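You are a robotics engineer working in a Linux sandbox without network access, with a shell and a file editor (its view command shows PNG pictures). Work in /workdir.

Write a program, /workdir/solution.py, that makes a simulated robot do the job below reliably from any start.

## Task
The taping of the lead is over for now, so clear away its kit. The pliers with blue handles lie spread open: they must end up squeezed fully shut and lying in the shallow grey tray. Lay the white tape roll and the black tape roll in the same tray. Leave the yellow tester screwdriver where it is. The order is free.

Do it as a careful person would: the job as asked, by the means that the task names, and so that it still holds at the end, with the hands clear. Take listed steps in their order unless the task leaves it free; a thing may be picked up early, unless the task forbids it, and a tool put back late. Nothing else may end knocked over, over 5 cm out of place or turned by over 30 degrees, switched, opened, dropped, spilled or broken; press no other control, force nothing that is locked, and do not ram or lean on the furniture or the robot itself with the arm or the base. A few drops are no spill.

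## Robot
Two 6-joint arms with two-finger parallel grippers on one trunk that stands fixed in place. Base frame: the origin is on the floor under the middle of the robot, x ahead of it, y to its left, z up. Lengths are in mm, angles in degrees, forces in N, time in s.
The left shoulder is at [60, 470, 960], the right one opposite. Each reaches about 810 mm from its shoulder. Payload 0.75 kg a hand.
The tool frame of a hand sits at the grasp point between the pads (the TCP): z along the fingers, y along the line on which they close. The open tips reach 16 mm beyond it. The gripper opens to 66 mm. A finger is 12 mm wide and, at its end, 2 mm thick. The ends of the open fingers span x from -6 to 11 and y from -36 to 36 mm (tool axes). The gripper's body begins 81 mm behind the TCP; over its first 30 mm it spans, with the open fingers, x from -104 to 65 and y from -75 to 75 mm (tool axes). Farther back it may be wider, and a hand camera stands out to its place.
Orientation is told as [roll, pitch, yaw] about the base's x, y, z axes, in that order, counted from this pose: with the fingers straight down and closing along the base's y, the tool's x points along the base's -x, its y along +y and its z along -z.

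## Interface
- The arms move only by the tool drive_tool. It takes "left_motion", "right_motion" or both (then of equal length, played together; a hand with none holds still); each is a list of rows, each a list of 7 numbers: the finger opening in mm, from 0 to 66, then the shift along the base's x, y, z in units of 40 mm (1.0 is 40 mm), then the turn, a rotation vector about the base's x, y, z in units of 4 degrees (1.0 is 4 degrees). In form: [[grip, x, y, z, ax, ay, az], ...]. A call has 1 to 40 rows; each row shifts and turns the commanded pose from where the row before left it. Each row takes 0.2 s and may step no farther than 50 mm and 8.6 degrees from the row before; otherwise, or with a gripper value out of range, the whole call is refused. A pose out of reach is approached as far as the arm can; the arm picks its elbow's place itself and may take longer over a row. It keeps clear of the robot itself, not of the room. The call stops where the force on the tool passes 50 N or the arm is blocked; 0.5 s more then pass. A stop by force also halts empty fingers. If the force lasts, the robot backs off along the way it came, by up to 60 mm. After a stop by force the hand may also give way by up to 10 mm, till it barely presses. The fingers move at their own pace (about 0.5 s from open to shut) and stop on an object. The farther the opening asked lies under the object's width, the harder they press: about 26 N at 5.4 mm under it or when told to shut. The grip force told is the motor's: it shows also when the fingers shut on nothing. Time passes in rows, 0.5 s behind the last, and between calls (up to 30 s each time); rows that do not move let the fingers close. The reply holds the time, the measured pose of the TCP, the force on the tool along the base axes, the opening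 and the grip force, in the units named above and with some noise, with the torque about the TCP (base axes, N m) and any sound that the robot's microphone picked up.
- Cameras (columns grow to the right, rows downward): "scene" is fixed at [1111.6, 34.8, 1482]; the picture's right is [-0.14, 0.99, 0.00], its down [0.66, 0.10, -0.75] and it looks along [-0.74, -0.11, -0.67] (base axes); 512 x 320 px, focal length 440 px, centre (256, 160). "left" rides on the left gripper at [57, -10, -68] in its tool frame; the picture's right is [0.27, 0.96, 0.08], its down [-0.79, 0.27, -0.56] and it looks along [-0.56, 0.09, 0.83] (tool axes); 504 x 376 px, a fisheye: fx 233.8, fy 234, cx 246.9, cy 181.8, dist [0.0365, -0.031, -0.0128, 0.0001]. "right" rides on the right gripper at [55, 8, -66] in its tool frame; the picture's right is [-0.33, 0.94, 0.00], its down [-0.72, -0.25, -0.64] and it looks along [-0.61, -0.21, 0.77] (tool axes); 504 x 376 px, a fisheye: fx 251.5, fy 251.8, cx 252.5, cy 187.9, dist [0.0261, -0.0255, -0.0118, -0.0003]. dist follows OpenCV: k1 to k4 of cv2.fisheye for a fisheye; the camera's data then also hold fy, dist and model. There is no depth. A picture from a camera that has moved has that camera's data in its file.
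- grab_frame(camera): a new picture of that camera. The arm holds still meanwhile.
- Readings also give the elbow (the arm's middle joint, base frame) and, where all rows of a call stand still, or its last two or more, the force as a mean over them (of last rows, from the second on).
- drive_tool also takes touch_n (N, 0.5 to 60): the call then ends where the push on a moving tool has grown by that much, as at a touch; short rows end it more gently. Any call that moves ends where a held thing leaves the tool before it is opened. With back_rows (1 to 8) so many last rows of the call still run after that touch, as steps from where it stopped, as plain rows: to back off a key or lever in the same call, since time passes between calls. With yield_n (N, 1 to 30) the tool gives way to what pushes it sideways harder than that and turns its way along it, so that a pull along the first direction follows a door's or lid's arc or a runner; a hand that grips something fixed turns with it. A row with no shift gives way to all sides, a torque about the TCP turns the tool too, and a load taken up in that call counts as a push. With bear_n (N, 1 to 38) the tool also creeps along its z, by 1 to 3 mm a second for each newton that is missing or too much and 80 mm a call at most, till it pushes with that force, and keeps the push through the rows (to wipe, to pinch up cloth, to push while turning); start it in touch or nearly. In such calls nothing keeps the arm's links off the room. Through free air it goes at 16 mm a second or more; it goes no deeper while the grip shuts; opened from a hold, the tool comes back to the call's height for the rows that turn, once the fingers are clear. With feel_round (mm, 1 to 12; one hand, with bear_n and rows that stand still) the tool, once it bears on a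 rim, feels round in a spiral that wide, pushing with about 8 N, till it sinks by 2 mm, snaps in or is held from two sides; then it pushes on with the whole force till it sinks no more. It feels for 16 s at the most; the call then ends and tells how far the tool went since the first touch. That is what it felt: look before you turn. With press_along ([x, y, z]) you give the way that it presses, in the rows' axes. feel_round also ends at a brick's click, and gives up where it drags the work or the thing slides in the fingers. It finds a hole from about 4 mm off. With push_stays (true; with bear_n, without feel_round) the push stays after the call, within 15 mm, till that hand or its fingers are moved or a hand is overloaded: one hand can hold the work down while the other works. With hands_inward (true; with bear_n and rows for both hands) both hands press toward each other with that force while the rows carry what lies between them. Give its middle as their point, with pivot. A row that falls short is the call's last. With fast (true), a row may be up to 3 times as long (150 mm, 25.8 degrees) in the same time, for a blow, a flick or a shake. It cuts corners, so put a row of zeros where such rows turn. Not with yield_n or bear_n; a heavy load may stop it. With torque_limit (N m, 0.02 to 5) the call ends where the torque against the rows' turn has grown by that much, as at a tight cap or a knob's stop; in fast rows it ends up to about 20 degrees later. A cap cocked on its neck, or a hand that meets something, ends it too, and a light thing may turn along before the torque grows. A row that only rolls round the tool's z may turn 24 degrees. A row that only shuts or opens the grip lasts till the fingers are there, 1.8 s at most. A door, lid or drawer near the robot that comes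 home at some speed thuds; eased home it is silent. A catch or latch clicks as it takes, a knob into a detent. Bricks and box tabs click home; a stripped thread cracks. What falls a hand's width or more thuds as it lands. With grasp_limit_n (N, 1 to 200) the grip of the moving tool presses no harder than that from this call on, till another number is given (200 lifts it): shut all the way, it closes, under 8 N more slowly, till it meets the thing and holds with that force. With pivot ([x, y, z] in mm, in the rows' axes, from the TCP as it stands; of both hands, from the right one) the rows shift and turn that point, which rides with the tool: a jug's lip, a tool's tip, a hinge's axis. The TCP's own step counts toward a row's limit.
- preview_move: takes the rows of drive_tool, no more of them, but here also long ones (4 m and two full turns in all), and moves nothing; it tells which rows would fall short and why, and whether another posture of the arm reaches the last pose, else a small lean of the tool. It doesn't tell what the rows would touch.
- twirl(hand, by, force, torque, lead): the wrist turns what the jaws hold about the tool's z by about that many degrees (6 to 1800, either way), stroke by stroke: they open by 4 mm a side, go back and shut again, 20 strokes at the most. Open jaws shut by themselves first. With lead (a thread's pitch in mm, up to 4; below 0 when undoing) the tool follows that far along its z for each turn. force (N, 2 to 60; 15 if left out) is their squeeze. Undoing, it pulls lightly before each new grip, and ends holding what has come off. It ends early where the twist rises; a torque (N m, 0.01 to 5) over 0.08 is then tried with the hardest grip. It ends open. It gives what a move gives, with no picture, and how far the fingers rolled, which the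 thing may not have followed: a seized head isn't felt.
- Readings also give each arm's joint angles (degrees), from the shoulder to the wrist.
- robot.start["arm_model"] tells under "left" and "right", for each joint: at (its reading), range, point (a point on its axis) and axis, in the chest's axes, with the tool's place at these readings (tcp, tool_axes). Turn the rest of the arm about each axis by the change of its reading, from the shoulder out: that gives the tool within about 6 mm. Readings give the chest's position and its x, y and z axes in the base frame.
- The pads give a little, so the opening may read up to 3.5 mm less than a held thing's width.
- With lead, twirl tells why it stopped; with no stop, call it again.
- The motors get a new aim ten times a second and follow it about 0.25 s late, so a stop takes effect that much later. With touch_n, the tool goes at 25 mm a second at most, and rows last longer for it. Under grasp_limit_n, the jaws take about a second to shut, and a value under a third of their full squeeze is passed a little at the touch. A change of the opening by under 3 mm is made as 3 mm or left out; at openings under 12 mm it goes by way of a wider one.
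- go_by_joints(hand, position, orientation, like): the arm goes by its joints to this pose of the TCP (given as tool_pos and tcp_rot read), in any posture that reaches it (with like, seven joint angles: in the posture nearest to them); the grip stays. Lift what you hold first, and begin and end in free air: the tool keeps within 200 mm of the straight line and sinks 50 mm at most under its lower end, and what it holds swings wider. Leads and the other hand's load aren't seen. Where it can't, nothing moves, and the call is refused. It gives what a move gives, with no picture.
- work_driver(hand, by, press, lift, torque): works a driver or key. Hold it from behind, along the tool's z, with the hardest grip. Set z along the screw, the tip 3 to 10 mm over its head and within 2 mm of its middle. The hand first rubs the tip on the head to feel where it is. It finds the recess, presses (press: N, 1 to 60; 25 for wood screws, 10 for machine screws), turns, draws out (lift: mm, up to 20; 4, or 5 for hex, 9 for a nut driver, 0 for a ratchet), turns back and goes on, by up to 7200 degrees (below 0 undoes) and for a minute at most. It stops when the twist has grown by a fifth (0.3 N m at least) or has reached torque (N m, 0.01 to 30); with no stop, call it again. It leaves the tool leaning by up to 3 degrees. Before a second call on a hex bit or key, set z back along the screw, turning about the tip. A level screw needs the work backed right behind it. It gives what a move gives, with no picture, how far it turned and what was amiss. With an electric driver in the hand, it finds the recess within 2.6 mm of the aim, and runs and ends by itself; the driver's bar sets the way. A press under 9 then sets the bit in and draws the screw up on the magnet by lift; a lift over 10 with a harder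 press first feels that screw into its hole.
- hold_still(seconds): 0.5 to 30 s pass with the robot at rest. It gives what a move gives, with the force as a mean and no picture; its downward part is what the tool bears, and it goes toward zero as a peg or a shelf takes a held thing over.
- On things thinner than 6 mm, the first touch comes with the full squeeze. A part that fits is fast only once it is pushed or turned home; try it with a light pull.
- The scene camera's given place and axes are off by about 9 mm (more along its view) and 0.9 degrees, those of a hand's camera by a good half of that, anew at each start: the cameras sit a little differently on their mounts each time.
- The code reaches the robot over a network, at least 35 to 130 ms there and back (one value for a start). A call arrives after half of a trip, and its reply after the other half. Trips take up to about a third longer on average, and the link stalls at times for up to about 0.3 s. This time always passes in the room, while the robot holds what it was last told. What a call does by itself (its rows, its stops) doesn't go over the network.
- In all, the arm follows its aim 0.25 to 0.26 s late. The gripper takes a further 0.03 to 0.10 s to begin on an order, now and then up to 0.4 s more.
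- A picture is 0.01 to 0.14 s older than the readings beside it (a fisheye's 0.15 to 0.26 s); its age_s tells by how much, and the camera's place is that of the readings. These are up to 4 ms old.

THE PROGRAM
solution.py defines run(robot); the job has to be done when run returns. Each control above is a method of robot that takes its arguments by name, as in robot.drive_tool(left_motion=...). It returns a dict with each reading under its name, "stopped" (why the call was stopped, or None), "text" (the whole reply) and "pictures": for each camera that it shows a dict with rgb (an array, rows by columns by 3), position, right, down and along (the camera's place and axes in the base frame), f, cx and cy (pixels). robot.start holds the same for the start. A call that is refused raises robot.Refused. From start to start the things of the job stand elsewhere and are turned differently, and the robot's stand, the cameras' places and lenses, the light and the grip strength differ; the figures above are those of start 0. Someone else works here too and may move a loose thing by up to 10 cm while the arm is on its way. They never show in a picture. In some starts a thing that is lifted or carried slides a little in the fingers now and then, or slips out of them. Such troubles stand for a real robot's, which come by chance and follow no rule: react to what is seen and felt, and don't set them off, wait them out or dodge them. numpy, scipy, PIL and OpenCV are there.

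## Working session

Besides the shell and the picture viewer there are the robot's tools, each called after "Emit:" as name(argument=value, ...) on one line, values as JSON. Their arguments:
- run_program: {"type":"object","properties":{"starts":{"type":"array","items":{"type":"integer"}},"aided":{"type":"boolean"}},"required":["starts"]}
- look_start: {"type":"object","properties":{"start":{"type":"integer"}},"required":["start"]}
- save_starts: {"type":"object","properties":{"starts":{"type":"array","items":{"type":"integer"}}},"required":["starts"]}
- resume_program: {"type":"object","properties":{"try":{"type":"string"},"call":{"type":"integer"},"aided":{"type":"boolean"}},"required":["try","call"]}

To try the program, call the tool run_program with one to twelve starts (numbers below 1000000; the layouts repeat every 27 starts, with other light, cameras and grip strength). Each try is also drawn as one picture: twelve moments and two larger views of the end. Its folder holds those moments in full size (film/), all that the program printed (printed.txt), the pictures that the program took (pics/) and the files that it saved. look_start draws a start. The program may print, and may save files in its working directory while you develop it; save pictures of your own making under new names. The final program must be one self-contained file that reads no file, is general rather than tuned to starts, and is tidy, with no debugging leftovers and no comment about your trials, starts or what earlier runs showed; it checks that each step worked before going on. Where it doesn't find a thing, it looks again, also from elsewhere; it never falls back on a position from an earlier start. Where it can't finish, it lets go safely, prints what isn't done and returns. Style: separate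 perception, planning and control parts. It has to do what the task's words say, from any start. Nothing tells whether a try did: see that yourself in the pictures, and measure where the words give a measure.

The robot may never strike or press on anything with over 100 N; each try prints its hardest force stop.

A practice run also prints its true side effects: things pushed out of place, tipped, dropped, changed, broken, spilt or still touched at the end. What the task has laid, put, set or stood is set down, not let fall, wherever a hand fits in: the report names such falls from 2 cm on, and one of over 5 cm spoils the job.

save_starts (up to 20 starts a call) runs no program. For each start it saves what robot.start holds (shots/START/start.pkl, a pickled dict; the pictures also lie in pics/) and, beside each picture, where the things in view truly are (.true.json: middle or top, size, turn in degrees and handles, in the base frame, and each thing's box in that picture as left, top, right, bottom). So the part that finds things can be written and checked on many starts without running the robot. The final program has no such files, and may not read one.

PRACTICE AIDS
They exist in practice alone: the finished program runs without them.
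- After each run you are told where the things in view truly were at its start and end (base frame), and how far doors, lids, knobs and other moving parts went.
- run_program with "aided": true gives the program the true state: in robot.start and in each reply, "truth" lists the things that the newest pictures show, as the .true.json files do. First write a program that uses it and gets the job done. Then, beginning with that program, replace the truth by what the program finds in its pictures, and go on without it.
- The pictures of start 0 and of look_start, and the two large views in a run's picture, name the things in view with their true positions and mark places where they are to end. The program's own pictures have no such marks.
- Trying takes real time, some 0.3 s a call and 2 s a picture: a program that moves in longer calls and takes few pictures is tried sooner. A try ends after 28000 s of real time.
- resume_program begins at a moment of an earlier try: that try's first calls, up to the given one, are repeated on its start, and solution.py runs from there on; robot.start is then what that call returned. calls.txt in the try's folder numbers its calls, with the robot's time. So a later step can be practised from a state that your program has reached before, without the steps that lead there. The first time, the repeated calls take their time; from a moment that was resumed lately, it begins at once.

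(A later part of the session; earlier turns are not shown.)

```bash
cd /workdir && cat src/d_things.py
```

```text
# ---- The things. Each model has a usual size, and a scale that is measured. -----------

@dataclass(frozen=True)
class Tray:
    middle: np.ndarray          # of its underside
    yaw: float                  # bearing of its length
    size: np.ndarray            # outer length and width
    score: float = 0.0
    sides_seen: int = 0

    USUAL_SIZE = np.array([243.0, 203.0])
    WALL = 3.0

    @property
    def height(self):
        return 0.05 * self.size.sum()

    @property
    def floor(self):
        return self.middle[2] + self.WALL

    def corners(self, inset=0.0, height=0.0):
        signs = np.array([[1, -1], [1, 1], [-1, 1], [-1, -1]])
        return self.middle + at_height(signs * (self.size / 2 - inset), height) @ turn("z", self.yaw).T

    def room(self, points):
        """How far points lie within the walls; negative for those outside."""
        local = (points - self.middle) @ turn("z", self.yaw)
        return np.min(self.size / 2 - self.WALL - np.abs(local[..., :2]), axis=-1)

    def outline(self, eye):
        """Both edges of the four dark bands that the walls make for a camera at eye."""
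        outer = [self.corners(0.0, 0.0), self.corners(0.0, self.height)]
        inner = [self.corners(self.WALL, self.WALL), self.corners(self.WALL, self.height)]
        pieces = []
        for side in range(4):
            ends = [side, (side + 1) % 4]
            faces_eye = int(heading(self.yaw + 90 * side) @ (eye - outer[0][side])[:2] > 0)
            pieces += [strokes(*outer[1 - faces_eye][ends], 24), strokes(*inner[faces_eye][ends[::-1]], 16)[2:-2]]
        return np.concatenate(pieces)


@dataclass(frozen=True, kw_only=True)
class Thing:
    name: str
    middle: np.ndarray          # on its underside, about where it is gripped
    yaw: float = 0.0
    lean: tuple = (0.0, 0.0)    # rotation vector about x and y
    propped: bool = False       # whether it rests on the tray's rim or on another thing
    scale: float = 1.0
    score: float = 0.0

    SURE_SCORE = {"pliers": 0.78, "white roll": 0.66, "black roll": 0.56}

    @property
    def is_sure(self):
        return self.score > self.SURE_SCORE[self.name]

    @property
    def attitude(self):
        return from_rotvec([*self.lean, 0.0]) @ turn("z", self.yaw)

    @property
    def height(self):
        return self.USUAL_HEIGHT * self.scale

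    def posed(self, middle, attitude):
        lean = Rotation.align_vectors([attitude[:, 2]], [UP])[0]
        yaw = bearing(lean.inv().apply(attitude[:, 0]))
        return replace(self, middle=middle, yaw=float(yaw), lean=lean.as_rotvec(degrees=True)[:2])

    def taken_along(self, old_tray, tray):
        """The thing where it is after the tray that it lies in has moved."""
        spin = tray.yaw - old_tray.yaw
        middle = tray.middle + turn("z", spin) @ (self.middle - old_tray.middle)
        return replace(self, middle=middle, yaw=self.yaw + spin)

    def distance_to(self, other):
        """How far any part of it lies from the same part of the other."""
        return length(self.discs()[0] - other.discs()[0]).max()

    def gap_to(self, other):
        (centres, radii), (other_centres, other_radii) = self.discs(), other.discs()
        return np.min(length((centres[:, None] - other_centres)[..., :2]) - radii[:, None] - other_radii)

    def highest_underside(self):
        centres, radii = self.discs()
        return np.max(centres[:, 2] + radii * np.sin(np.radians(length(self.lean)))) - self.height / 2

    def hull(self):
        """Balls that enclose the thing: their centres and radii."""
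        centres, radii = self.discs()
        return centres, radii + 4.0


@dataclass(frozen=True, kw_only=True)
class Roll(Thing):
    glow: float = 0.0           # how much lighter it looks against its ground than against the bench

    waist = 0.0                 # how far from its middle, along its yaw, it is gripped
    USUAL_RADIUS, USUAL_HEIGHT, USUAL_LEAN = 24.5, 17.3, 28.0
    TRAY_GLOW, HALO = 0.35, -0.25
    VARIES = {"glow": 0.05}     # what is fitted besides place and size, with its usual spread
    # Radii of the hole and of the core as shares of the roll's; then the log brightness, against the
    # bench, of the ground in the hole, and of the tape's face, the core's face, the inner and outer wall.
    LOOKS = {"white roll": (0.66, 0.725, -0.5, (0.37, -1.0, -1.2, -0.15)),
             "black roll": (0.815, 0.885, -0.35, (-0.75, 0.3, -0.55, -1.1))}

    @property
    def radius(self):
        return self.USUAL_RADIUS * self.scale

    def discs(self):
        """The footprint as discs: their centres and radii."""
        return (self.middle + self.attitude[:, 2] * self.height / 2)[None], np.array([self.radius])

    def patch(self, blur):
        """Where to compare model and picture: spokes across the roll's upper face."""
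        return self.ring(max(0.65 - blur / 9, 0.1), min(1.12 + blur / 8, 1.6))

    def ring(self, inner, outer):
        """Points in the plane of the upper face, between two shares of the radius."""
        spokes = heading(np.arange(0, 360, 3))[:, None] * np.linspace(inner, outer, 26)[:, None]
        return self.middle + at_height(spokes * self.radius, self.height) @ self.attitude.T

    def is_likely(self, view):
        """The white roll's face is much lighter than its hole; the black roll's pattern is fainter."""
        face, hole = (np.median(self.seen(view, self.ring(*shares))) for shares in ((0.78, 0.96), (0.3, 0.62)))
        if self.name == "white roll":
            return self.score > 0.81 and face - hole > 0.62
        return self.score > 0.42 and face - hole < 0.58

    @staticmethod
    def seen(view, points):
        return sample(view.light, view.project(points))

    @staticmethod
    def pattern(spokes):
        """The edges along the spokes, at an even contrast all round."""
        spokes = ndimage.uniform_filter1d(spokes - ndimage.gaussian_filter1d(spokes, 4.0), 5, axis=0)
        power = ndimage.uniform_filter1d(np.mean(spokes ** 2, axis=1), 11)
        return spokes / np.sqrt(power[:, None] + 0.0005)

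    def render(self, eye, points, blur):
        """The log brightness that a camera at eye sees in the direction of each point."""
        hole, core, ground, shades = self.LOOKS[self.name]
        tape_face, core_face, inner, outer = np.add(shades, self.glow)
        attitude = self.attitude
        eye, rays = (eye - self.middle) @ attitude, (points - eye) @ attitude
        top, foot = (eye[:2] + rays[..., :2] * (height - eye[2]) / rays[..., 2:] for height in (self.height, 0.0))
        way = foot - top
        share = np.clip(-np.sum(top * way, axis=-1) / (np.sum(way * way, axis=-1) + 1e-9), 0, 1)

        def within(offsets, part):
            return 0.5 + 0.5 * np.tanh((part * self.radius - length(offsets)) / blur)

        nearest = top + share[..., None] * way
        around = self.HALO * np.exp(-np.maximum(length(nearest) - self.radius, 0.0) / 5.0)
        rings = [around + (outer - around) * within(nearest, 1.0), tape_face, core_face,
                 inner + (ground - inner) * within(foot, hole)]
        return rings[0] + sum((inside - outside) * within(top, part)
                              for outside, inside, part in zip(rings, rings[1:], (1.0, core, hole)))


def ball_chain(knots, count):
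    """Evenly spaced balls (x, y, radius) through the given ones."""
    knots = np.array(knots, float)
    run = np.r_[0.0, np.cumsum(length(np.diff(knots[:, :2], axis=0)))]
    return np.stack([np.interp(np.linspace(0, run[-1], count), run, knot) for knot in knots.T], axis=1)


@dataclass(frozen=True, kw_only=True)
class Pliers(Thing):
    """Their yaw is the bearing from the jaws to the handles."""
    name: str = "pliers"
    spread: float = 0.0         # angle by which they stand open

    # The shut pliers as balls: distance behind the pivot, distance off the middle line, radius.
    HANDLE = np.vstack([ball_chain([[36, 9.6, 5.7], [42, 9.6, 6.0], [52, 11.6, 5.9], [64, 15.8, 7.0],
                                    [80, 19.7, 6.9], [100, 23.4, 7.2], [125, 23.0, 6.7], [151.3, 21.9, 5.7]], 30),
                        ball_chain([[37.4, 10.9, 7.7], [33.9, 19.1, 3.8]], 4)])
    HEAD = ball_chain([[-43, 0, 6], [-20, 0, 13], [0, 0, 14], [25, 0, 12]], 7)
    GRIP = 40.0
    USUAL_HEIGHT, USUAL_LEAN = 15.0, 12.0
    VARIES = {"yaw": 6.0, "spread": 8.0}

    @property
    def waist(self):
        """The grip lies just behind the handles' guards, which swing back as the pliers shut."""
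        return np.interp(self.spread, (0.0, 22.0), (8.0, 0.0)) * self.scale

    def discs(self, with_head=True):
        """Centres and radii of the balls that make up the pliers, or only their blue handles."""
        half = self.HANDLE @ turn("z", self.spread / 2).T
        balls = np.vstack([half, half * [1, -1, 1]] + ([self.HEAD] if with_head else []))
        local = at_height((balls[:, :2] - [self.GRIP, 0.0]) * self.scale, self.height / 2)
        return self.middle + local @ self.attitude.T, balls[:, 2] * self.scale

    def patch(self, blur):
        """Where to compare model and picture: points on and around the handles."""
        centres, _ = self.discs(with_head=False)
        grid = centres.mean(axis=0) + level_grid((0, 0), 100, 1.0 + blur / 2, 0.0) @ self.attitude.T
        return grid[cKDTree(centres).query(grid)[0] < 13 + 3 * blur][:, None]

    def is_likely(self, view):
        return self.score > 0.7 and -5 < self.spread < 40

    @staticmethod
    def seen(view, points):
        """From 0 for the ground's colour to 1 for the handles'."""
        blue = sample(view.blue, view.project(points))
        full = max(np.percentile(blue, 92), 0.3)
        none = max(np.percentile(blue, 25), 0.0)
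        return np.clip(((blue - none) / max(full - none, 0.15) - 0.15) / 0.7, 0, 1)

    @staticmethod
    def pattern(values):
        return (values - values.mean()) / (values.std() + 1e-3)

    def render(self, eye, points, blur):
        """1 where a camera at eye sees a handle in the direction of a point, else 0."""
        return render_balls(*self.discs(with_head=False), eye, points, blur)


def render_balls(centres, radii, eye, points, blur):
    rays = (points - eye) / length(points - eye)[..., None]
    offsets = centres - eye
    misses = np.sqrt(np.maximum(np.sum(offsets ** 2, axis=1) - (rays @ offsets.T) ** 2, 0.0))
    return 0.5 + 0.5 * np.tanh(np.max(radii - misses, axis=-1) / blur)


def peaks(scores, count, apart, least):
    """Indices of the highest local maxima of a map."""
    found = np.argwhere((scores == ndimage.maximum_filter(scores, apart)) & (scores > least))
    return [tuple(index) for index in sorted(found, key=lambda index: -scores[tuple(index)])[:count]]


def match_template(image, template, faint):
    """Correlation of a square template centred on each cell; low where the image's contrast is faint."""
    template = (template - template.mean()) / template.std() / template.size
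    variance = ndimage.uniform_filter(image ** 2, len(template)) - ndimage.uniform_filter(image, len(template)) ** 2
    return cv2.filter2D(image, -1, template, borderType=cv2.BORDER_REFLECT) / np.sqrt(variance + faint ** 2)


def fit_tray(views, tray, resize=False, doubt=15.0):
    """The tray near where it is thought to be; its score is 0 unless the sides in sight fix its place.

    With resize its size is measured. Otherwise small errors of scale, height and tilt are allowed
    for, so that a far side, seen at a flat angle, doesn't shift the tray much.
    """
    def model(values):
        return Tray(at_height(values[:2], tray.middle[2]), values[2], values[3:] if resize else tray.size)

    def outline(values, view):
        pieces = model(values).outline(view.position)
        if resize:
            return pieces
        pieces = pieces + values[3] * (pieces - model(values).middle) + values[4] * UP
        return view.pivot + (pieces - view.pivot) @ from_rotvec([*values[5:], 0.0])

    start = np.r_[tray.middle[:2], tray.yaw, tray.size if resize else np.zeros(4)]
    spread = np.r_[doubt, doubt, 0.4 * doubt, [15.0, 15.0] if resize else [0.02, 5.0, 1.5, 1.5]] / 3
    values, in_sight, on_edge = fit_outline(views, outline, start, spread, np.geomspace(25.0, 2.0, 5))
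    in_sight, on_edge = (flags.reshape(4, -1).sum(axis=1) for flags in (in_sight, on_edge))
    seen, missing = on_edge >= np.maximum(0.35 * in_sight, 6), on_edge < 0.35 * in_sight - 3
    fixed = seen[::2].any() and seen[1::2].any() and not missing.any()
    return replace(model(values), score=fixed * on_edge.sum() / (in_sight.sum() + 10), sides_seen=seen.sum())


def find_tray(view, near, reach, size=None):
    """Search the level of near for a dark rectangle with walls; None if there is none."""
    step = 4.0
    grid = level_grid(near, reach + 170, step, near[2] + 11)
    light, seen = top_view(view, view.light, grid)
    slopes = [ndimage.gaussian_filter(light, 1.0, order) * ndimage.binary_erosion(seen, iterations=2)
              for order in ((0, 1), (1, 0))]
    usual = Tray.USUAL_SIZE if size is None else size
    guesses = []
    for yaw in range(0, 180, 4):
        spin = cv2.getRotationMatrix2D(((len(grid) - 1) / 2,) * 2, yaw, 1.0)
        total, halves = 0.0, []
        for axis in (0, 1):
            across, along = (np.tensordot(heading(yaw + 90 * k), slopes, 1) for k in (axis, axis + 1))
            edges = np.sign(across) * np.clip(np.abs(across) - 2 * np.abs(along), 0, 0.08) / 0.08
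            edges = cv2.warpAffine(edges.astype(np.float32), spin, edges.shape)
            edges = ndimage.uniform_filter1d(edges, int(0.8 * usual[1 - axis] / step), axis=axis)
            tried = np.arange(int(0.42 * usual[axis] / step), int(0.64 * usual[axis] / step))
            pairs = np.array([np.roll(edges, -half, 1 - axis) - np.roll(edges, half, 1 - axis)
                              for half in tried])
            total = total + pairs.max(axis=0)
            halves.append(tried[pairs.argmax(axis=0)])
        for row, column in peaks(total, 2, 15, 1.0):
            cell = cv2.invertAffineTransform(spin) @ [column, row, 1.0]
            seen_size = 2 * step * np.array([half[row, column] for half in halves]) - 10.0
            guesses.append(Tray(at_height(grid[0, 0, :2] + step * cell, near[2]), yaw,
                                seen_size if size is None else size, total[row, column]))
    guesses.sort(key=lambda guess: -guess.score)
    fits = [fit_tray([view], guess, resize=size is None) for guess in guesses[:8]]
    fits = [fit for fit in fits if fit.score > 0.5 and fit.sides_seen >= (4 if size is None else 3)
            and np.all(np.abs(fit.size / Tray.USUAL_SIZE - 1) < 0.25)]
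    return max(fits, key=lambda fit: fit.score, default=None)


def fit_rendering(views, thing, least_blur, hinges):
    """One round of fit_thing, with the model blurred by at least so many mm."""
    sights = []
    for view in views:
        blur = max(least_blur, 1.4 * view.pixel_size(thing.middle))
        points = thing.patch(blur)
        in_sight = view.sees(points).all(axis=1)
        if in_sight.mean() > 0.35:
            sights.append((view, points[in_sight], blur))
        elif view is views[-1]:
            return replace(thing, score=0.0)

    def model(steps):
        varied = {name: getattr(thing, name) + spread * step
                  for (name, spread), step in zip(thing.VARIES.items(), steps[3:])}
        if len(hinges) == 0:
            return replace(thing, middle=thing.middle + [6, 6, 0] * steps[:3], scale=thing.scale + 0.05 * steps[2],
                           **varied)
        return replace(thing, middle=thing.middle + [6, 6, 4] * steps[:3],
                       lean=thing.lean + 6 * steps[-len(hinges):] @ hinges, **varied)

    def standard(parts):
        return np.concatenate([thing.pattern(part).ravel() / np.sqrt(part.size * len(parts)) for part in parts])

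    def drawn(steps):
        trial = model(steps)
        return standard([trial.render(view.position, points, blur) for view, points, blur in sights])

    seen = standard([thing.seen(view, points) for view, points, _ in sights])
    steps = least_squares(lambda trial: np.r_[drawn(trial) - seen, 0.02 * trial],
                          np.zeros(3 + len(thing.VARIES) + len(hinges)), max_nfev=20, ftol=1e-3).x
    return replace(model(steps), score=float(drawn(steps) @ seen))


def fit_thing(views, thing, hinges=()):
    """The thing near where it is thought to be; its score is 0 if the last view shows too little of it.

    Without hinges it is taken to lie flat on its level, and its size is measured.
    Otherwise its height is measured, and its lean about these level axes.
    """
    for blur in (2.5, 0.6):
        thing = fit_rendering(views, thing, blur, hinges)
    return thing if abs(thing.scale - 1) < 0.22 else replace(thing, score=0.0)


def fit_propped(views, thing, wall_yaw):
    """The thing near where it is thought to be, though it may lie higher and lean any way."""
    face = thing.middle + thing.height * thing.attitude[:, 2]
    sight = views[-1].position - face
    guesses = [thing]
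    if not (thing.propped and thing.is_sure):
        for lean in thing.USUAL_LEAN * heading(wall_yaw + np.arange(0, 360, 90)):
            under = face + 10.0 * sight / sight[2] - thing.height * replace(thing, lean=lean).attitude[:, 2]
            guesses.append(replace(thing, middle=under, lean=lean))
    return max((fit_thing(views, guess, np.eye(2)) for guess in guesses), key=lambda fit: fit.score)


def find_rolls(view, name, near, reach):
    """All that looks like the named roll on the level of near."""
    step = np.clip(1.2 * view.pixel_size(near), 1.2, 2.0)
    half = int(38 / step)

    def detail(image):
        return np.tanh((image - blurred(image, 3.0)) / 0.2)

    usual = Roll(name=name, middle=near, glow=Roll.TRAY_GLOW / 3)
    grid = level_grid(near, reach + half * step, step, near[2] + usual.height)
    light, seen = top_view(view, view.light, grid)
    details, scales = detail(light) * seen, (0.88, 0.96, 1.04, 1.12)
    scores = np.zeros((len(scales),) + light.shape)
    tile = int(np.clip(0.3 * (view.position[2] - near[2]) / step, 20, 80))
    for row, column in product(range(half, len(grid) - half, tile), repeat=2):
        rows, columns = (slice(first, min(first + tile, len(grid) - half)) for first in (row, column))
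        if seen[rows, columns].any():
            middle = grid[rows, columns].mean(axis=(0, 1))
            patch = details[rows.start - half:rows.stop + half, columns.start - half:columns.stop + half]
            for chart, scale in zip(scores, scales):
                template = replace(usual, middle=at_height(middle, near[2]), scale=scale).render(
                    view.position, level_grid(middle, half * step, step, middle[2]), max(step, view.pixel_size(middle)))
                chart[rows, columns] = match_template(patch, detail(template), 0.2)[half:-half, half:-half]
    return [fit_thing([view], replace(usual, middle=at_height(grid[cell], near[2]),
                                      scale=scales[scores.argmax(axis=0)[cell]]))
            for cell in peaks(scores.max(axis=0), 8, half, 0.15)]


def find_pliers(view, near, reach):
    """All that looks like two blue handles, open or shut, on the level of near."""
    step = 3.0
    grid = level_grid(near, reach + 130, step, near[2] + Pliers.USUAL_HEIGHT / 2)
    blue, _ = top_view(view, view.blue, grid)
    blue = np.clip(blue, 0.1, 0.55)
    blue = ndimage.gaussian_filter(blue - ndimage.grey_opening(blue, 15), 1.2)
    guesses = []
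    for yaw, spread in product(range(0, 360, 10), (0.0, 12.0, 25.0)):
        usual = Pliers(middle=at_height(-50 * heading(yaw), 0.0), yaw=yaw, spread=spread)
        template = usual.render(1e4 * UP, level_grid((0, 0), 96, step, 0.0), 5.0)
        scores = match_template(blue, template, 0.03)
        cell = np.unravel_index(scores.argmax(), scores.shape)
        guesses.append(replace(usual, middle=at_height(grid[cell] + usual.middle, near[2]), score=scores[cell]))
    guesses.sort(key=lambda guess: -guess.score)
    turned = [guess for guess in guesses if abs(wrap(guess.yaw - guesses[0].yaw)) > 90]
    return [fit_thing([view], guess) for guess in guesses[:3] + turned[:1] if guess.score > 0.25]


def find_thing(view, name, near, reach):
    """Whatever looks a little like the named thing, the best first."""
    fits = find_pliers(view, near, reach) if name == "pliers" else find_rolls(view, name, near, reach)
    return sorted(fits, key=lambda fit: -fit.score)


class Workplace:
    """The tray and the things, where a hand's camera saw them last."""

    STRAY = 150.0       # how far from its last place a thing is sought

    def __init__(self):
        self.tray = None
        self.things = {}
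        self.lifted = {}        # the scales of the things that have been lifted, and so may no longer lie flat

    def others(self, name):
        return [thing for thing in self.things.values() if thing.name != name]

    def in_tray(self, thing):
        return self.tray.room(thing.middle) > 0

    def is_by_wall(self, thing):
        centres, radii = thing.discs()
        return np.min(np.abs(self.tray.room(centres)) - radii) < 10

    def is_crowded(self, thing):
        return self.is_by_wall(thing) or any(thing.gap_to(other) < 2 for other in self.others(thing.name))

    def is_stowed(self, name):
        """Whether the thing lay flat within the tray's walls, and shut if it is the pliers."""
        thing = self.things.get(name)
        if thing is None or not thing.is_sure or thing.propped:
            return False
        centres, radii = thing.discs()
        return np.min(self.tray.room(centres) - radii) > -10 and (name != "pliers" or thing.spread < 3)

    def measure_tray(self, views, near):
        """Find the tray and its size in views from above."""
        for view in views:
            tray = find_tray(view, at_height(near, views[-1].bench), self.STRAY)
            tray = tray and fit_tray(views, tray, resize=True)
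            if tray and tray.score > 0.5:
                self.tray = tray
                return True
        return False

    def follow_tray(self, view, search=False):
        """Note where the view shows the tray; what lies in it goes along. False if it doesn't show it."""
        old = self.tray = replace(self.tray, middle=at_height(self.tray.middle, view.bench))
        tray = fit_tray([view], old, doubt=7.0)
        if tray.score < 0.55 and search:
            tray = find_tray(view, old.middle, self.STRAY, old.size) or tray
        if tray.score < 0.5:
            return False
        self.tray = replace(tray, yaw=old.yaw + wrap(tray.yaw - old.yaw, 180))
        self.things = {name: thing.taken_along(old, self.tray) if old.room(thing.middle) > 0 else thing
                       for name, thing in self.things.items()}
        return True

    def laid_flat(self, thing, bench):
        """The thing as it would lie on the bench or the tray's floor."""
        inside = self.in_tray(thing)
        middle = at_height(thing.middle, bench + inside * Tray.WALL)
        thing = replace(thing, middle=middle, lean=(0.0, 0.0), propped=False)
        return replace(thing, yaw=0.0, glow=inside * Roll.TRAY_GLOW) if isinstance(thing, Roll) else thing

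    def follow(self, name, views, near):
        """The thing as the last view shows it at its last place or, failing that, around near; else None."""
        for guess in self._guesses(name, views[-1], near):
            thing = self._fit(guess, views)
            if thing.is_sure:
                self.things[name] = thing
                return thing
        return None

    def _guesses(self, name, view, near):
        if name in self.things:
            yield self.things[name]
        found = find_thing(view, name, at_height(near, view.bench), self.STRAY)
        yield from [thing for thing in found if thing.is_likely(view)][:1]
        if name in self.lifted:
            yield from [replace(thing, propped=True, score=0.0) for thing in found if self.is_crowded(thing)
                        and all(length(thing.middle - other.middle) > 15 for other in self.others(name))][:4]

    def _fit(self, guess, views):
        """Fit the thing as lying flat, unless it may be propped up and two views show that it is."""
        bench = views[-1].bench
        flat = fit_thing(views[-1:], self.laid_flat(guess, bench))
        start = flat if flat.is_sure and not guess.propped else guess
        if guess.name not in self.lifted or not self.is_crowded(start):
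            return flat
        start = start if start.propped else self.laid_flat(start, bench)
        free = fit_propped(views[-2:], replace(start, scale=self.lifted[guess.name]), self.tray.yaw)
        if free.is_sure and free.highest_underside() > flat.middle[2] + 12.0:
            return replace(free, propped=True)
        return flat

    def lose(self, thing):
        """Note that the thing is about there, but has to be seen again."""
        self.things[thing.name] = replace(thing, score=0.0, propped=False)
        self.lifted.setdefault(thing.name, thing.scale)
```

```bash
cd /workdir && cat src/e_plan.py
```

```text
# ======================================================================================
# Planning
# ======================================================================================

CARRY_HEIGHT = 38.0     # of a carried thing's underside over the bench: well over the tray's rim
RELAY_COST = 8.0        # of putting a thing down on the way, for the other arm to take over
# The gripper's body in the tool frame.
HAND_BODY = np.array([*product((-25, 25), (-75, -40, 0, 40, 75), (-81, -111)),
                      *product((-104, -65), (-28, 28), (-81, -130))], float)


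def beyond(value, limit, unit):
    """A cost that grows with the square of how far a value passes its limit."""
    return (np.maximum(value - limit, 0.0) / unit) ** 2


class Kinematics:
    """One arm with its elbow up. Its joints: swing, shoulder lift, elbow bend and the wrist's three."""

    TOOL_ON_STRAIGHT_WRIST = turn("y", 90.0)

    def __init__(self, model, chest):
        shoulder, elbow, wrist = np.array(model["point"])[[1, 3, 5]]
        self.shoulder = shoulder + chest
        self.upper, self.fore = length(elbow - shoulder), length(wrist - elbow)
        self.hand = length(model["tcp"] - wrist)

    def wrist(self, position, rotation):
        """The wrist's middle, from the shoulder."""
        return position - self.hand * rotation[..., 2] - self.shoulder

    def joints(self, position, rotation):
        wrist = self.wrist(position, rotation)
        span = length(wrist)
        at_shoulder, at_wrist = (np.degrees(np.arccos(np.clip((a * a + span ** 2 - b * b) / (2 * a * span), -1, 1)))
                                 for a, b in ((self.upper, self.fore), (self.fore, self.upper)))
        swing, rise = bearing(wrist), np.degrees(np.arcsin(wrist[..., 2] / span))
        bent = turn("y", rise - at_wrist) @ turn("z", -swing) @ rotation @ self.TOOL_ON_STRAIGHT_WRIST.T
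        return np.stack([swing, rise + at_shoulder, at_shoulder + at_wrist,
                         np.degrees(np.arctan2(bent[..., 1, 0], -bent[..., 2, 0])),
                         np.degrees(np.arccos(np.clip(bent[..., 0, 0], -1, 1))),
                         np.degrees(np.arctan2(bent[..., 0, 1], bent[..., 0, 2]))], axis=-1)

    def pose(self, joints):
        upper = turn("z", joints[0]) @ turn("y", -joints[1])
        fore = upper @ turn("y", joints[2])
        tool = fore @ turn("x", joints[3]) @ turn("y", joints[4]) @ turn("x", joints[5])
        position = self.shoulder + self.upper * upper[:, 0] + self.fore * fore[:, 0] + self.hand * tool[:, 0]
        return position, tool @ self.TOOL_ON_STRAIGHT_WRIST

    def strain(self, position, rotation):
        """0 for an easy pose, more near full stretch, a straight wrist or a joint's end; inf past them."""
        swing, lift, bend, roll, pitch, twist = np.moveaxis(self.joints(position, rotation), -1, 0)
        spare = self.upper + self.fore - length(self.wrist(position, rotation))
        cost = (beyond(-spare, -45, 15) + beyond(-pitch, -28, 8) + beyond(-lift, -18, 5)
                + beyond(abs(roll), 35, 20) + beyond(abs(twist), 120, 30) + (twist / 200) ** 2)
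        possible = ((spare > 5) & (lift > 12) & (bend < 155) & (pitch > 12) & (pitch < 120)
                    & (abs(swing) < 120) & (abs(roll) < 85) & (abs(twist) < 167))
        return np.where(possible, cost, np.inf)

    def way(self, start, end, shares, loaded=False):
        """Poses between two: round the shoulder, at an even climb, never through the twist's dead end.

        A loaded hand turns its tilt along with its twist, which keeps the load level.
        """
        order = "ZXY" if loaded else "XYZ"

        def unfold(position, rotation):
            wrist = self.wrist(position, rotation)
            local = Rotation.from_matrix(turn("z", -bearing(wrist)) @ rotation @ FINGERS_DOWN)
            return np.r_[bearing(wrist), length(wrist[:2]), position[2], local.as_euler(order, degrees=True)]

        first, last = unfold(*start), unfold(*end)
        swing, radius, z, *angles = (first + np.outer(shares, last - first)).T
        local = Rotation.from_euler(order, np.transpose(angles), degrees=True)
        rotations = turn("z", swing) @ local.as_matrix() @ FINGERS_DOWN
        xy = self.shoulder[:2] + radius[:, None] * heading(swing) + self.hand * rotations[:, :2, 2]
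        return at_height(xy, z), rotations


@dataclass(frozen=True)
class Hold:
    """The tool's pose in the frame of the thing that it holds."""
    offset: np.ndarray
    rotation: np.ndarray

    @classmethod
    def astride(cls, thing, flip, pitch, cant):
        """The pads on both sides of the thing's waist, the lowest fingertip on the ground."""
        rotation = turn("z", flip) @ turn("x", cant) @ turn("y", -pitch) @ FINGERS_DOWN
        tips = np.array(list(product(FINGER_OUTLINE[2:4, 0], (-FULL_OPENING / 2, FULL_OPENING / 2), [TIP_REACH])))
        height = -np.min(tips @ rotation[2])
        depth = (thing.height / 2 - height - PAD_MIDDLE * rotation[2, 0]) / rotation[2, 2]
        return cls(at_height([thing.waist, 0.0, 0.0] - rotation @ [PAD_MIDDLE, 0.0, depth], height), rotation)

    @classmethod
    def of(cls, thing, position, rotation):
        return cls((position - thing.middle) @ thing.attitude, thing.attitude.T @ rotation)

    def pose(self, middle, yaw):
        spin = turn("z", yaw)
        return middle + spin @ self.offset, spin @ self.rotation

    def carried(self, thing, position, rotation):
        """The thing where it is when the tool has this pose."""
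        attitude = rotation @ self.rotation.T
        return thing.posed(position - attitude @ self.offset, attitude)


class Surroundings:
    """What a hand has to keep off: the tray's walls, other things, unknown clutter, the robot's own deck."""

    STEP, REACH = 2.0, 600.0
    CLUTTER_HEIGHT = 75.0
    DECK_FRONT, DECK_TOP = 100.0, -40.0     # from a shoulder

    def __init__(self, workplace, thing, views=()):
        self.tray = tray = workplace.tray
        self.bench = tray.middle[2]
        self.grid = level_grid((tray.middle + thing.middle) / 2, self.REACH, self.STEP, self.bench)
        room = tray.room(self.grid)
        low = (np.abs(room + tray.WALL / 2) < tray.WALL / 2 + 0.5) | self._covered_by(workplace.others(thing.name))
        self.low_gap = self._gap_to(low)
        self.bare, compared = bare_bench(views, self.grid)
        explained = (self._gap_to(low | self._covered_by([thing])) < 18) | (room > 0)
        self.clutter = ndimage.binary_opening(compared & ~self.bare & ~explained, iterations=6)
        self.clutter_gap = self._gap_to(self.clutter)

    def _covered_by(self, things):
        mask = np.zeros(self.grid.shape[:2], np.uint8)
        for thing in things:
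            for centre, radius in zip(*thing.discs()):
                cv2.circle(mask, self._cells(centre).tolist(), round(radius / self.STEP), 1, -1)
        return mask > 0

    def _gap_to(self, mask):
        return self.STEP * np.minimum(cv2.distanceTransform((~mask).astype(np.uint8), cv2.DIST_L2, 5), len(mask))

    def _cells(self, points):
        cells = np.rint((points[..., :2] - self.grid[0, 0, :2]) / self.STEP).astype(int)
        return np.clip(cells, 0, len(self.grid) - 1)

    def read(self, chart, points):
        cells = self._cells(points)
        return chart[cells[..., 1], cells[..., 0]]

    def hand_cost(self, arm, position, rotation, opening):
        """How tightly the hand fits at these poses."""
        camera = arm.eye.seat - 8 * arm.eye.seat_axes[2] + 16 * np.vstack([np.eye(3), -np.eye(3)])
        shape = np.vstack([finger_corners(opening, -1), finger_corners(opening, 1), camera, HAND_BODY])
        points = position[:, None] + shape @ np.swapaxes(rotation, -1, -2)
        height = points[..., 2] - self.bench
        from_deck = points - arm.kinematics.shoulder - [self.DECK_FRONT, 0.0, self.DECK_TOP]
        low = np.maximum(self.read(self.low_gap, points), 2 * (height - self.tray.height))
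        clutter = np.maximum(self.read(self.clutter_gap, points), height - self.CLUTTER_HEIGHT)
        deck = from_deck[..., [0, 2]].max(axis=-1)
        return (beyond(-low.min(axis=1), -12, 2) + beyond(-deck.min(axis=1), -15, 2)
                + beyond(-clutter.min(axis=1), -15, 5) + 0.5 * np.sum(np.minimum(low, clutter) < 1, axis=1)
                + beyond(-height[:, -len(camera) - len(HAND_BODY):].min(axis=1), -22, 3))

    def tray_places(self, step):
        ticks = [np.arange(-(half // step), half // step + 1) * step for half in self.tray.size / 2 - 25]
        local = at_height(np.array(list(product(*ticks))), self.tray.WALL)
        return self.tray.middle + local @ turn("z", self.tray.yaw).T

    def tray_spots(self, thing):
        """Places and turns in which the thing lies free in the tray, and how tight each is."""
        yaws = self.tray.yaw + np.arange(0, 360, 15 if isinstance(thing, Roll) else 5)
        return self._spots(thing, self.tray_places(6), yaws, np.minimum(self.low_gap, self.tray.room(self.grid)), 4)

    def bench_spots(self, thing):
        """The same for bare bench, where a thing can be put down on its way."""
        gap = np.minimum(self.low_gap, self._gap_to(~ndimage.binary_closing(self.bare, iterations=5)))
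        return self._spots(thing, self.grid[::8, ::8][gap[::8, ::8] > 40], np.arange(0, 360, 15), gap, 15)

    def _spots(self, thing, middles, yaws, gap, least):
        turned, radii = footprints(thing, yaws)
        room = np.array([np.min(self.read(gap, middles[:, None] + discs) - radii, axis=1) for discs in turned])
        which_yaw, which_middle = np.nonzero(room > least)
        return middles[which_middle], yaws[which_yaw], beyond(-room[room > least], -least - 12, 3)


def footprints(thing, yaws):
    """The discs of the held thing, from its middle, at each of these turns; and their radii."""
    centres, radii = as_held(thing).posed(np.zeros(3), np.eye(3)).discs()
    return centres @ np.swapaxes(turn("z", yaws), -1, -2), radii


def as_held(thing):
    """The thing as it is once the fingers have closed on it."""
    return replace(thing, spread=0.0) if isinstance(thing, Pliers) else thing


def grip_width(thing):
    """About what the fingers read when they hold the thing."""
    return 2 * thing.radius if isinstance(thing, Roll) else 38 * thing.scale


def cheapest(arm, hold, middles, yaws, costs, surroundings, opening):
    """The best of these poses of the thing for this hold: its whole cost, middle and yaw."""
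    positions, rotations = hold.pose(middles, yaws)
    costs = costs + np.maximum(arm.strain(positions, rotations), arm.strain(positions + CARRY_HEIGHT * UP, rotations))
    order = np.argsort(costs)
    best = (np.inf, None, None)
    for batch in np.array_split(order, 1 + len(order) // 600):
        if len(batch) == 0 or costs[batch[0]] >= best[0]:
            break
        totals = costs[batch] + surroundings.hand_cost(arm, positions[batch], rotations[batch], opening)
        if totals.min() < best[0]:
            winner = batch[totals.argmin()]
            best = (totals.min(), middles[winner], yaws[winner])
    return best


@dataclass(frozen=True)
class Transfer:
    cost: float
    arm: "Arm"
    hold: Hold
    pick_yaw: float
    goal: Thing
    to_tray: bool = True


def release_opening(width):
    return min(width + 10.0, FULL_OPENING)


def awkwardness(grip):
    flip, pitch, cant = grip
    return flip / 90 + (pitch / 15) ** 2 + (cant / 3) ** 2


def roll_costs(arm, places, surroundings):
    """How hard it is for the arm to lay a roll at each of these places."""
    roll = Roll(name="white roll", middle=places[0])
    costs = []
    for pitch, yaw in product((0, 15, 25, 35), range(0, 360, 20)):
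        position, rotation = Hold.astride(roll, 0, pitch, 0).pose(places, np.full(len(places), yaw))
        costs.append(awkwardness((0, pitch, 0)) + arm.strain(position, rotation)
                     + surroundings.hand_cost(arm, position, rotation, release_opening(grip_width(roll))))
    room = surroundings.read(surroundings.low_gap, places) - roll.radius
    return np.min(costs, axis=0) + beyond(-room, -16, 3)


def leaving_room(spots, thing, later_arms, arms, surroundings):
    """The spots, each dearer by how hard it leaves the work for the arms that are yet to bring a roll."""
    middles, yaws, costs = spots
    places = surroundings.tray_places(12)
    discs, radii = footprints(thing, yaws)
    gaps = np.array([np.min(length((discs[:, ::3] + middles[:, None] - place)[..., :2]) - radii[::3], axis=1)
                     for place in places]) - Roll.USUAL_RADIUS
    between = beyond(-length(places[:, None] - places), -2 * Roll.USUAL_RADIUS - 22, 4)
    direct = {arm: roll_costs(arm, places, surroundings) for arm in arms}
    otherwise = np.minimum(np.min(list(direct.values()), axis=0), 100.0) + RELAY_COST
    total = np.zeros_like(gaps)
    for count, arm in enumerate(later_arms):
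        if count:
            total = np.array([np.min(total + row[:, None], axis=0) for row in between])
        total += np.minimum(direct[arm], otherwise)[:, None] + beyond(-gaps, -24, 4)
    extra = total.min(axis=0)
    return middles, yaws, costs + extra - extra.min(initial=np.inf)


def plan_transfer(arm, thing, spots, surroundings):
    """The easiest way for this arm to bring the thing to one of the spots; its cost is inf if there is none."""
    middles, yaws, costs = spots
    if isinstance(thing, Roll):
        pick_yaws, grips = np.arange(0.0, 360.0, 10.0), product([0], range(-20, 45, 5), [0])
    else:
        pick_yaws, grips = np.array([thing.yaw]), product([0, 180], range(-25, 40, 5), range(-12, 13, 3))
    best = Transfer(np.inf, arm, None, 0.0, thing)
    for grip in sorted(grips, key=awkwardness):
        hold = Hold.astride(thing, *grip)
        cost, _, pick_yaw = cheapest(arm, hold, np.tile(thing.middle, (len(pick_yaws), 1)), pick_yaws,
                                     awkwardness(grip), surroundings, FULL_OPENING)
        if cost >= best.cost:
            continue
        cost, middle, yaw = cheapest(arm, hold, middles, yaws, cost + costs, surroundings,
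                                     release_opening(grip_width(thing)))
        if cost >= best.cost:
            continue
        way = arm.kinematics.way(hold.pose(thing.middle + CARRY_HEIGHT * UP, pick_yaw),
                                 hold.pose(middle + CARRY_HEIGHT * UP, yaw), np.linspace(0.1, 0.9, 9), loaded=True)
        cost += np.mean(arm.strain(*way) + surroundings.hand_cost(arm, *way, grip_width(thing)))
        if cost < best.cost:
            best = Transfer(cost, arm, hold, pick_yaw, replace(as_held(thing), middle=middle, yaw=yaw))
    return best


def plan_relay(first, second, thing, surroundings):
    """The first arm's part in bringing the thing to the tray by way of a spot that both arms reach."""
    middles, yaws, costs = surroundings.bench_spots(thing)
    turns = (0, 90, 180, 270) if isinstance(thing, Roll) else (0, 180)
    onward = [second.strain(*Hold.astride(thing, flip, pitch, 0).pose(middles + CARRY_HEIGHT * UP, yaws)) + pitch / 15
              for flip, pitch in product(turns, (0, 15))]
    plan = plan_transfer(first, thing, (middles, yaws, costs + np.min(onward, axis=0)), surroundings)
    rest = plan_transfer(second, plan.goal, surroundings.tray_spots(thing), surroundings)
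    return replace(plan, cost=plan.cost + rest.cost + RELAY_COST, to_tray=False)


def meeting_place(arms, tray):
    """A place ahead of the robot, as far from one shoulder as from the other."""
    middle = np.mean([arm.kinematics.shoulder for arm in arms], axis=0)
    return at_height(middle + [290.0, 0.0, 0.0], tray.middle[2])


def renew_goal(arm, hold, goal, surroundings):
    """The best spot in the tray for the thing as it is held, close to the old goal if that will do."""
    middles, yaws, costs = surroundings.tray_spots(goal)
    change = 0.15 * (length((middles - goal.middle)[:, :2]) + np.abs(wrap(yaws - goal.yaw)))
    _, middle, yaw = cheapest(arm, hold, middles, yaws, costs + change, surroundings, release_opening(arm.width))
    return goal if middle is None else replace(goal, middle=middle, yaw=yaw)


def viewing_pose(arm, target, height, swing):
    """A pose from which the hand's camera has the target in clear sight, swung so many mm to the side."""
    away = target - arm.kinematics.shoulder
    distance = length(away[:2])
    direction = bearing(away) + np.degrees(swing / distance)
    radii, pitches = np.array(list(product(range(200, 700, 10), range(-20, 25, 5)))).T
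    positions = at_height(arm.kinematics.shoulder[:2] + radii[:, None] * heading(direction), target[2] + height)
    rotations = turn("z", direction) @ turn("y", -pitches) @ FINGERS_DOWN
    sight = np.einsum("nij,ni->nj", rotations, target - positions) - arm.eye.seat
    off_fingers = np.degrees(np.arctan2(-sight[:, 0], sight[:, 2]))
    cost = (arm.strain(positions, rotations) + ((off_fingers - 17) / 6) ** 2 + (pitches / 12) ** 2
            + beyond(arm.kinematics.shoulder[0] - positions[:, 0], -190, 15))
    return positions[cost.argmin()], rotations[cost.argmin()]


def arm_balls(kinematics, position, rotation):
    """Balls that cover an arm and its hand: their centres and radii."""
    swing, lift = kinematics.joints(position, rotation)[:2]
    elbow = kinematics.shoulder + kinematics.upper * (turn("z", swing) @ turn("y", -lift))[:, 0]
    corners = [kinematics.shoulder - 40 * UP, elbow, position - kinematics.hand * rotation[:, 2],
               position - 25 * rotation[:, 2]]
    links = np.vstack([np.linspace(a, b, 10) for a, b in zip(corners, corners[1:])])
    body = position + HAND_BODY @ rotation.T
    return np.vstack([links, body]), np.r_[np.full(len(links), 45.0), np.full(len(body), 25.0)]


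def resting_pose(kinematics, height, eye, watched):
    """A pose close to the shoulder in which the arm hides the least of the watched points from eye."""
    outward = np.sign(kinematics.shoulder[1])
    poses = [(at_height(kinematics.shoulder[:2] + radius * heading(outward * swing), height),
              turn("z", outward * swing) @ FINGERS_DOWN)
             for radius, swing in ((230, 10), (230, 35), (230, -15), (380, 10), (380, 35))]

    def hidden(pose):
        centres, radii = arm_balls(kinematics, *pose)
        return render_balls(centres, radii + 30.0, eye, watched, 10.0).mean()

    return min(poses, key=lambda pose: round(hidden(pose), 2))
```

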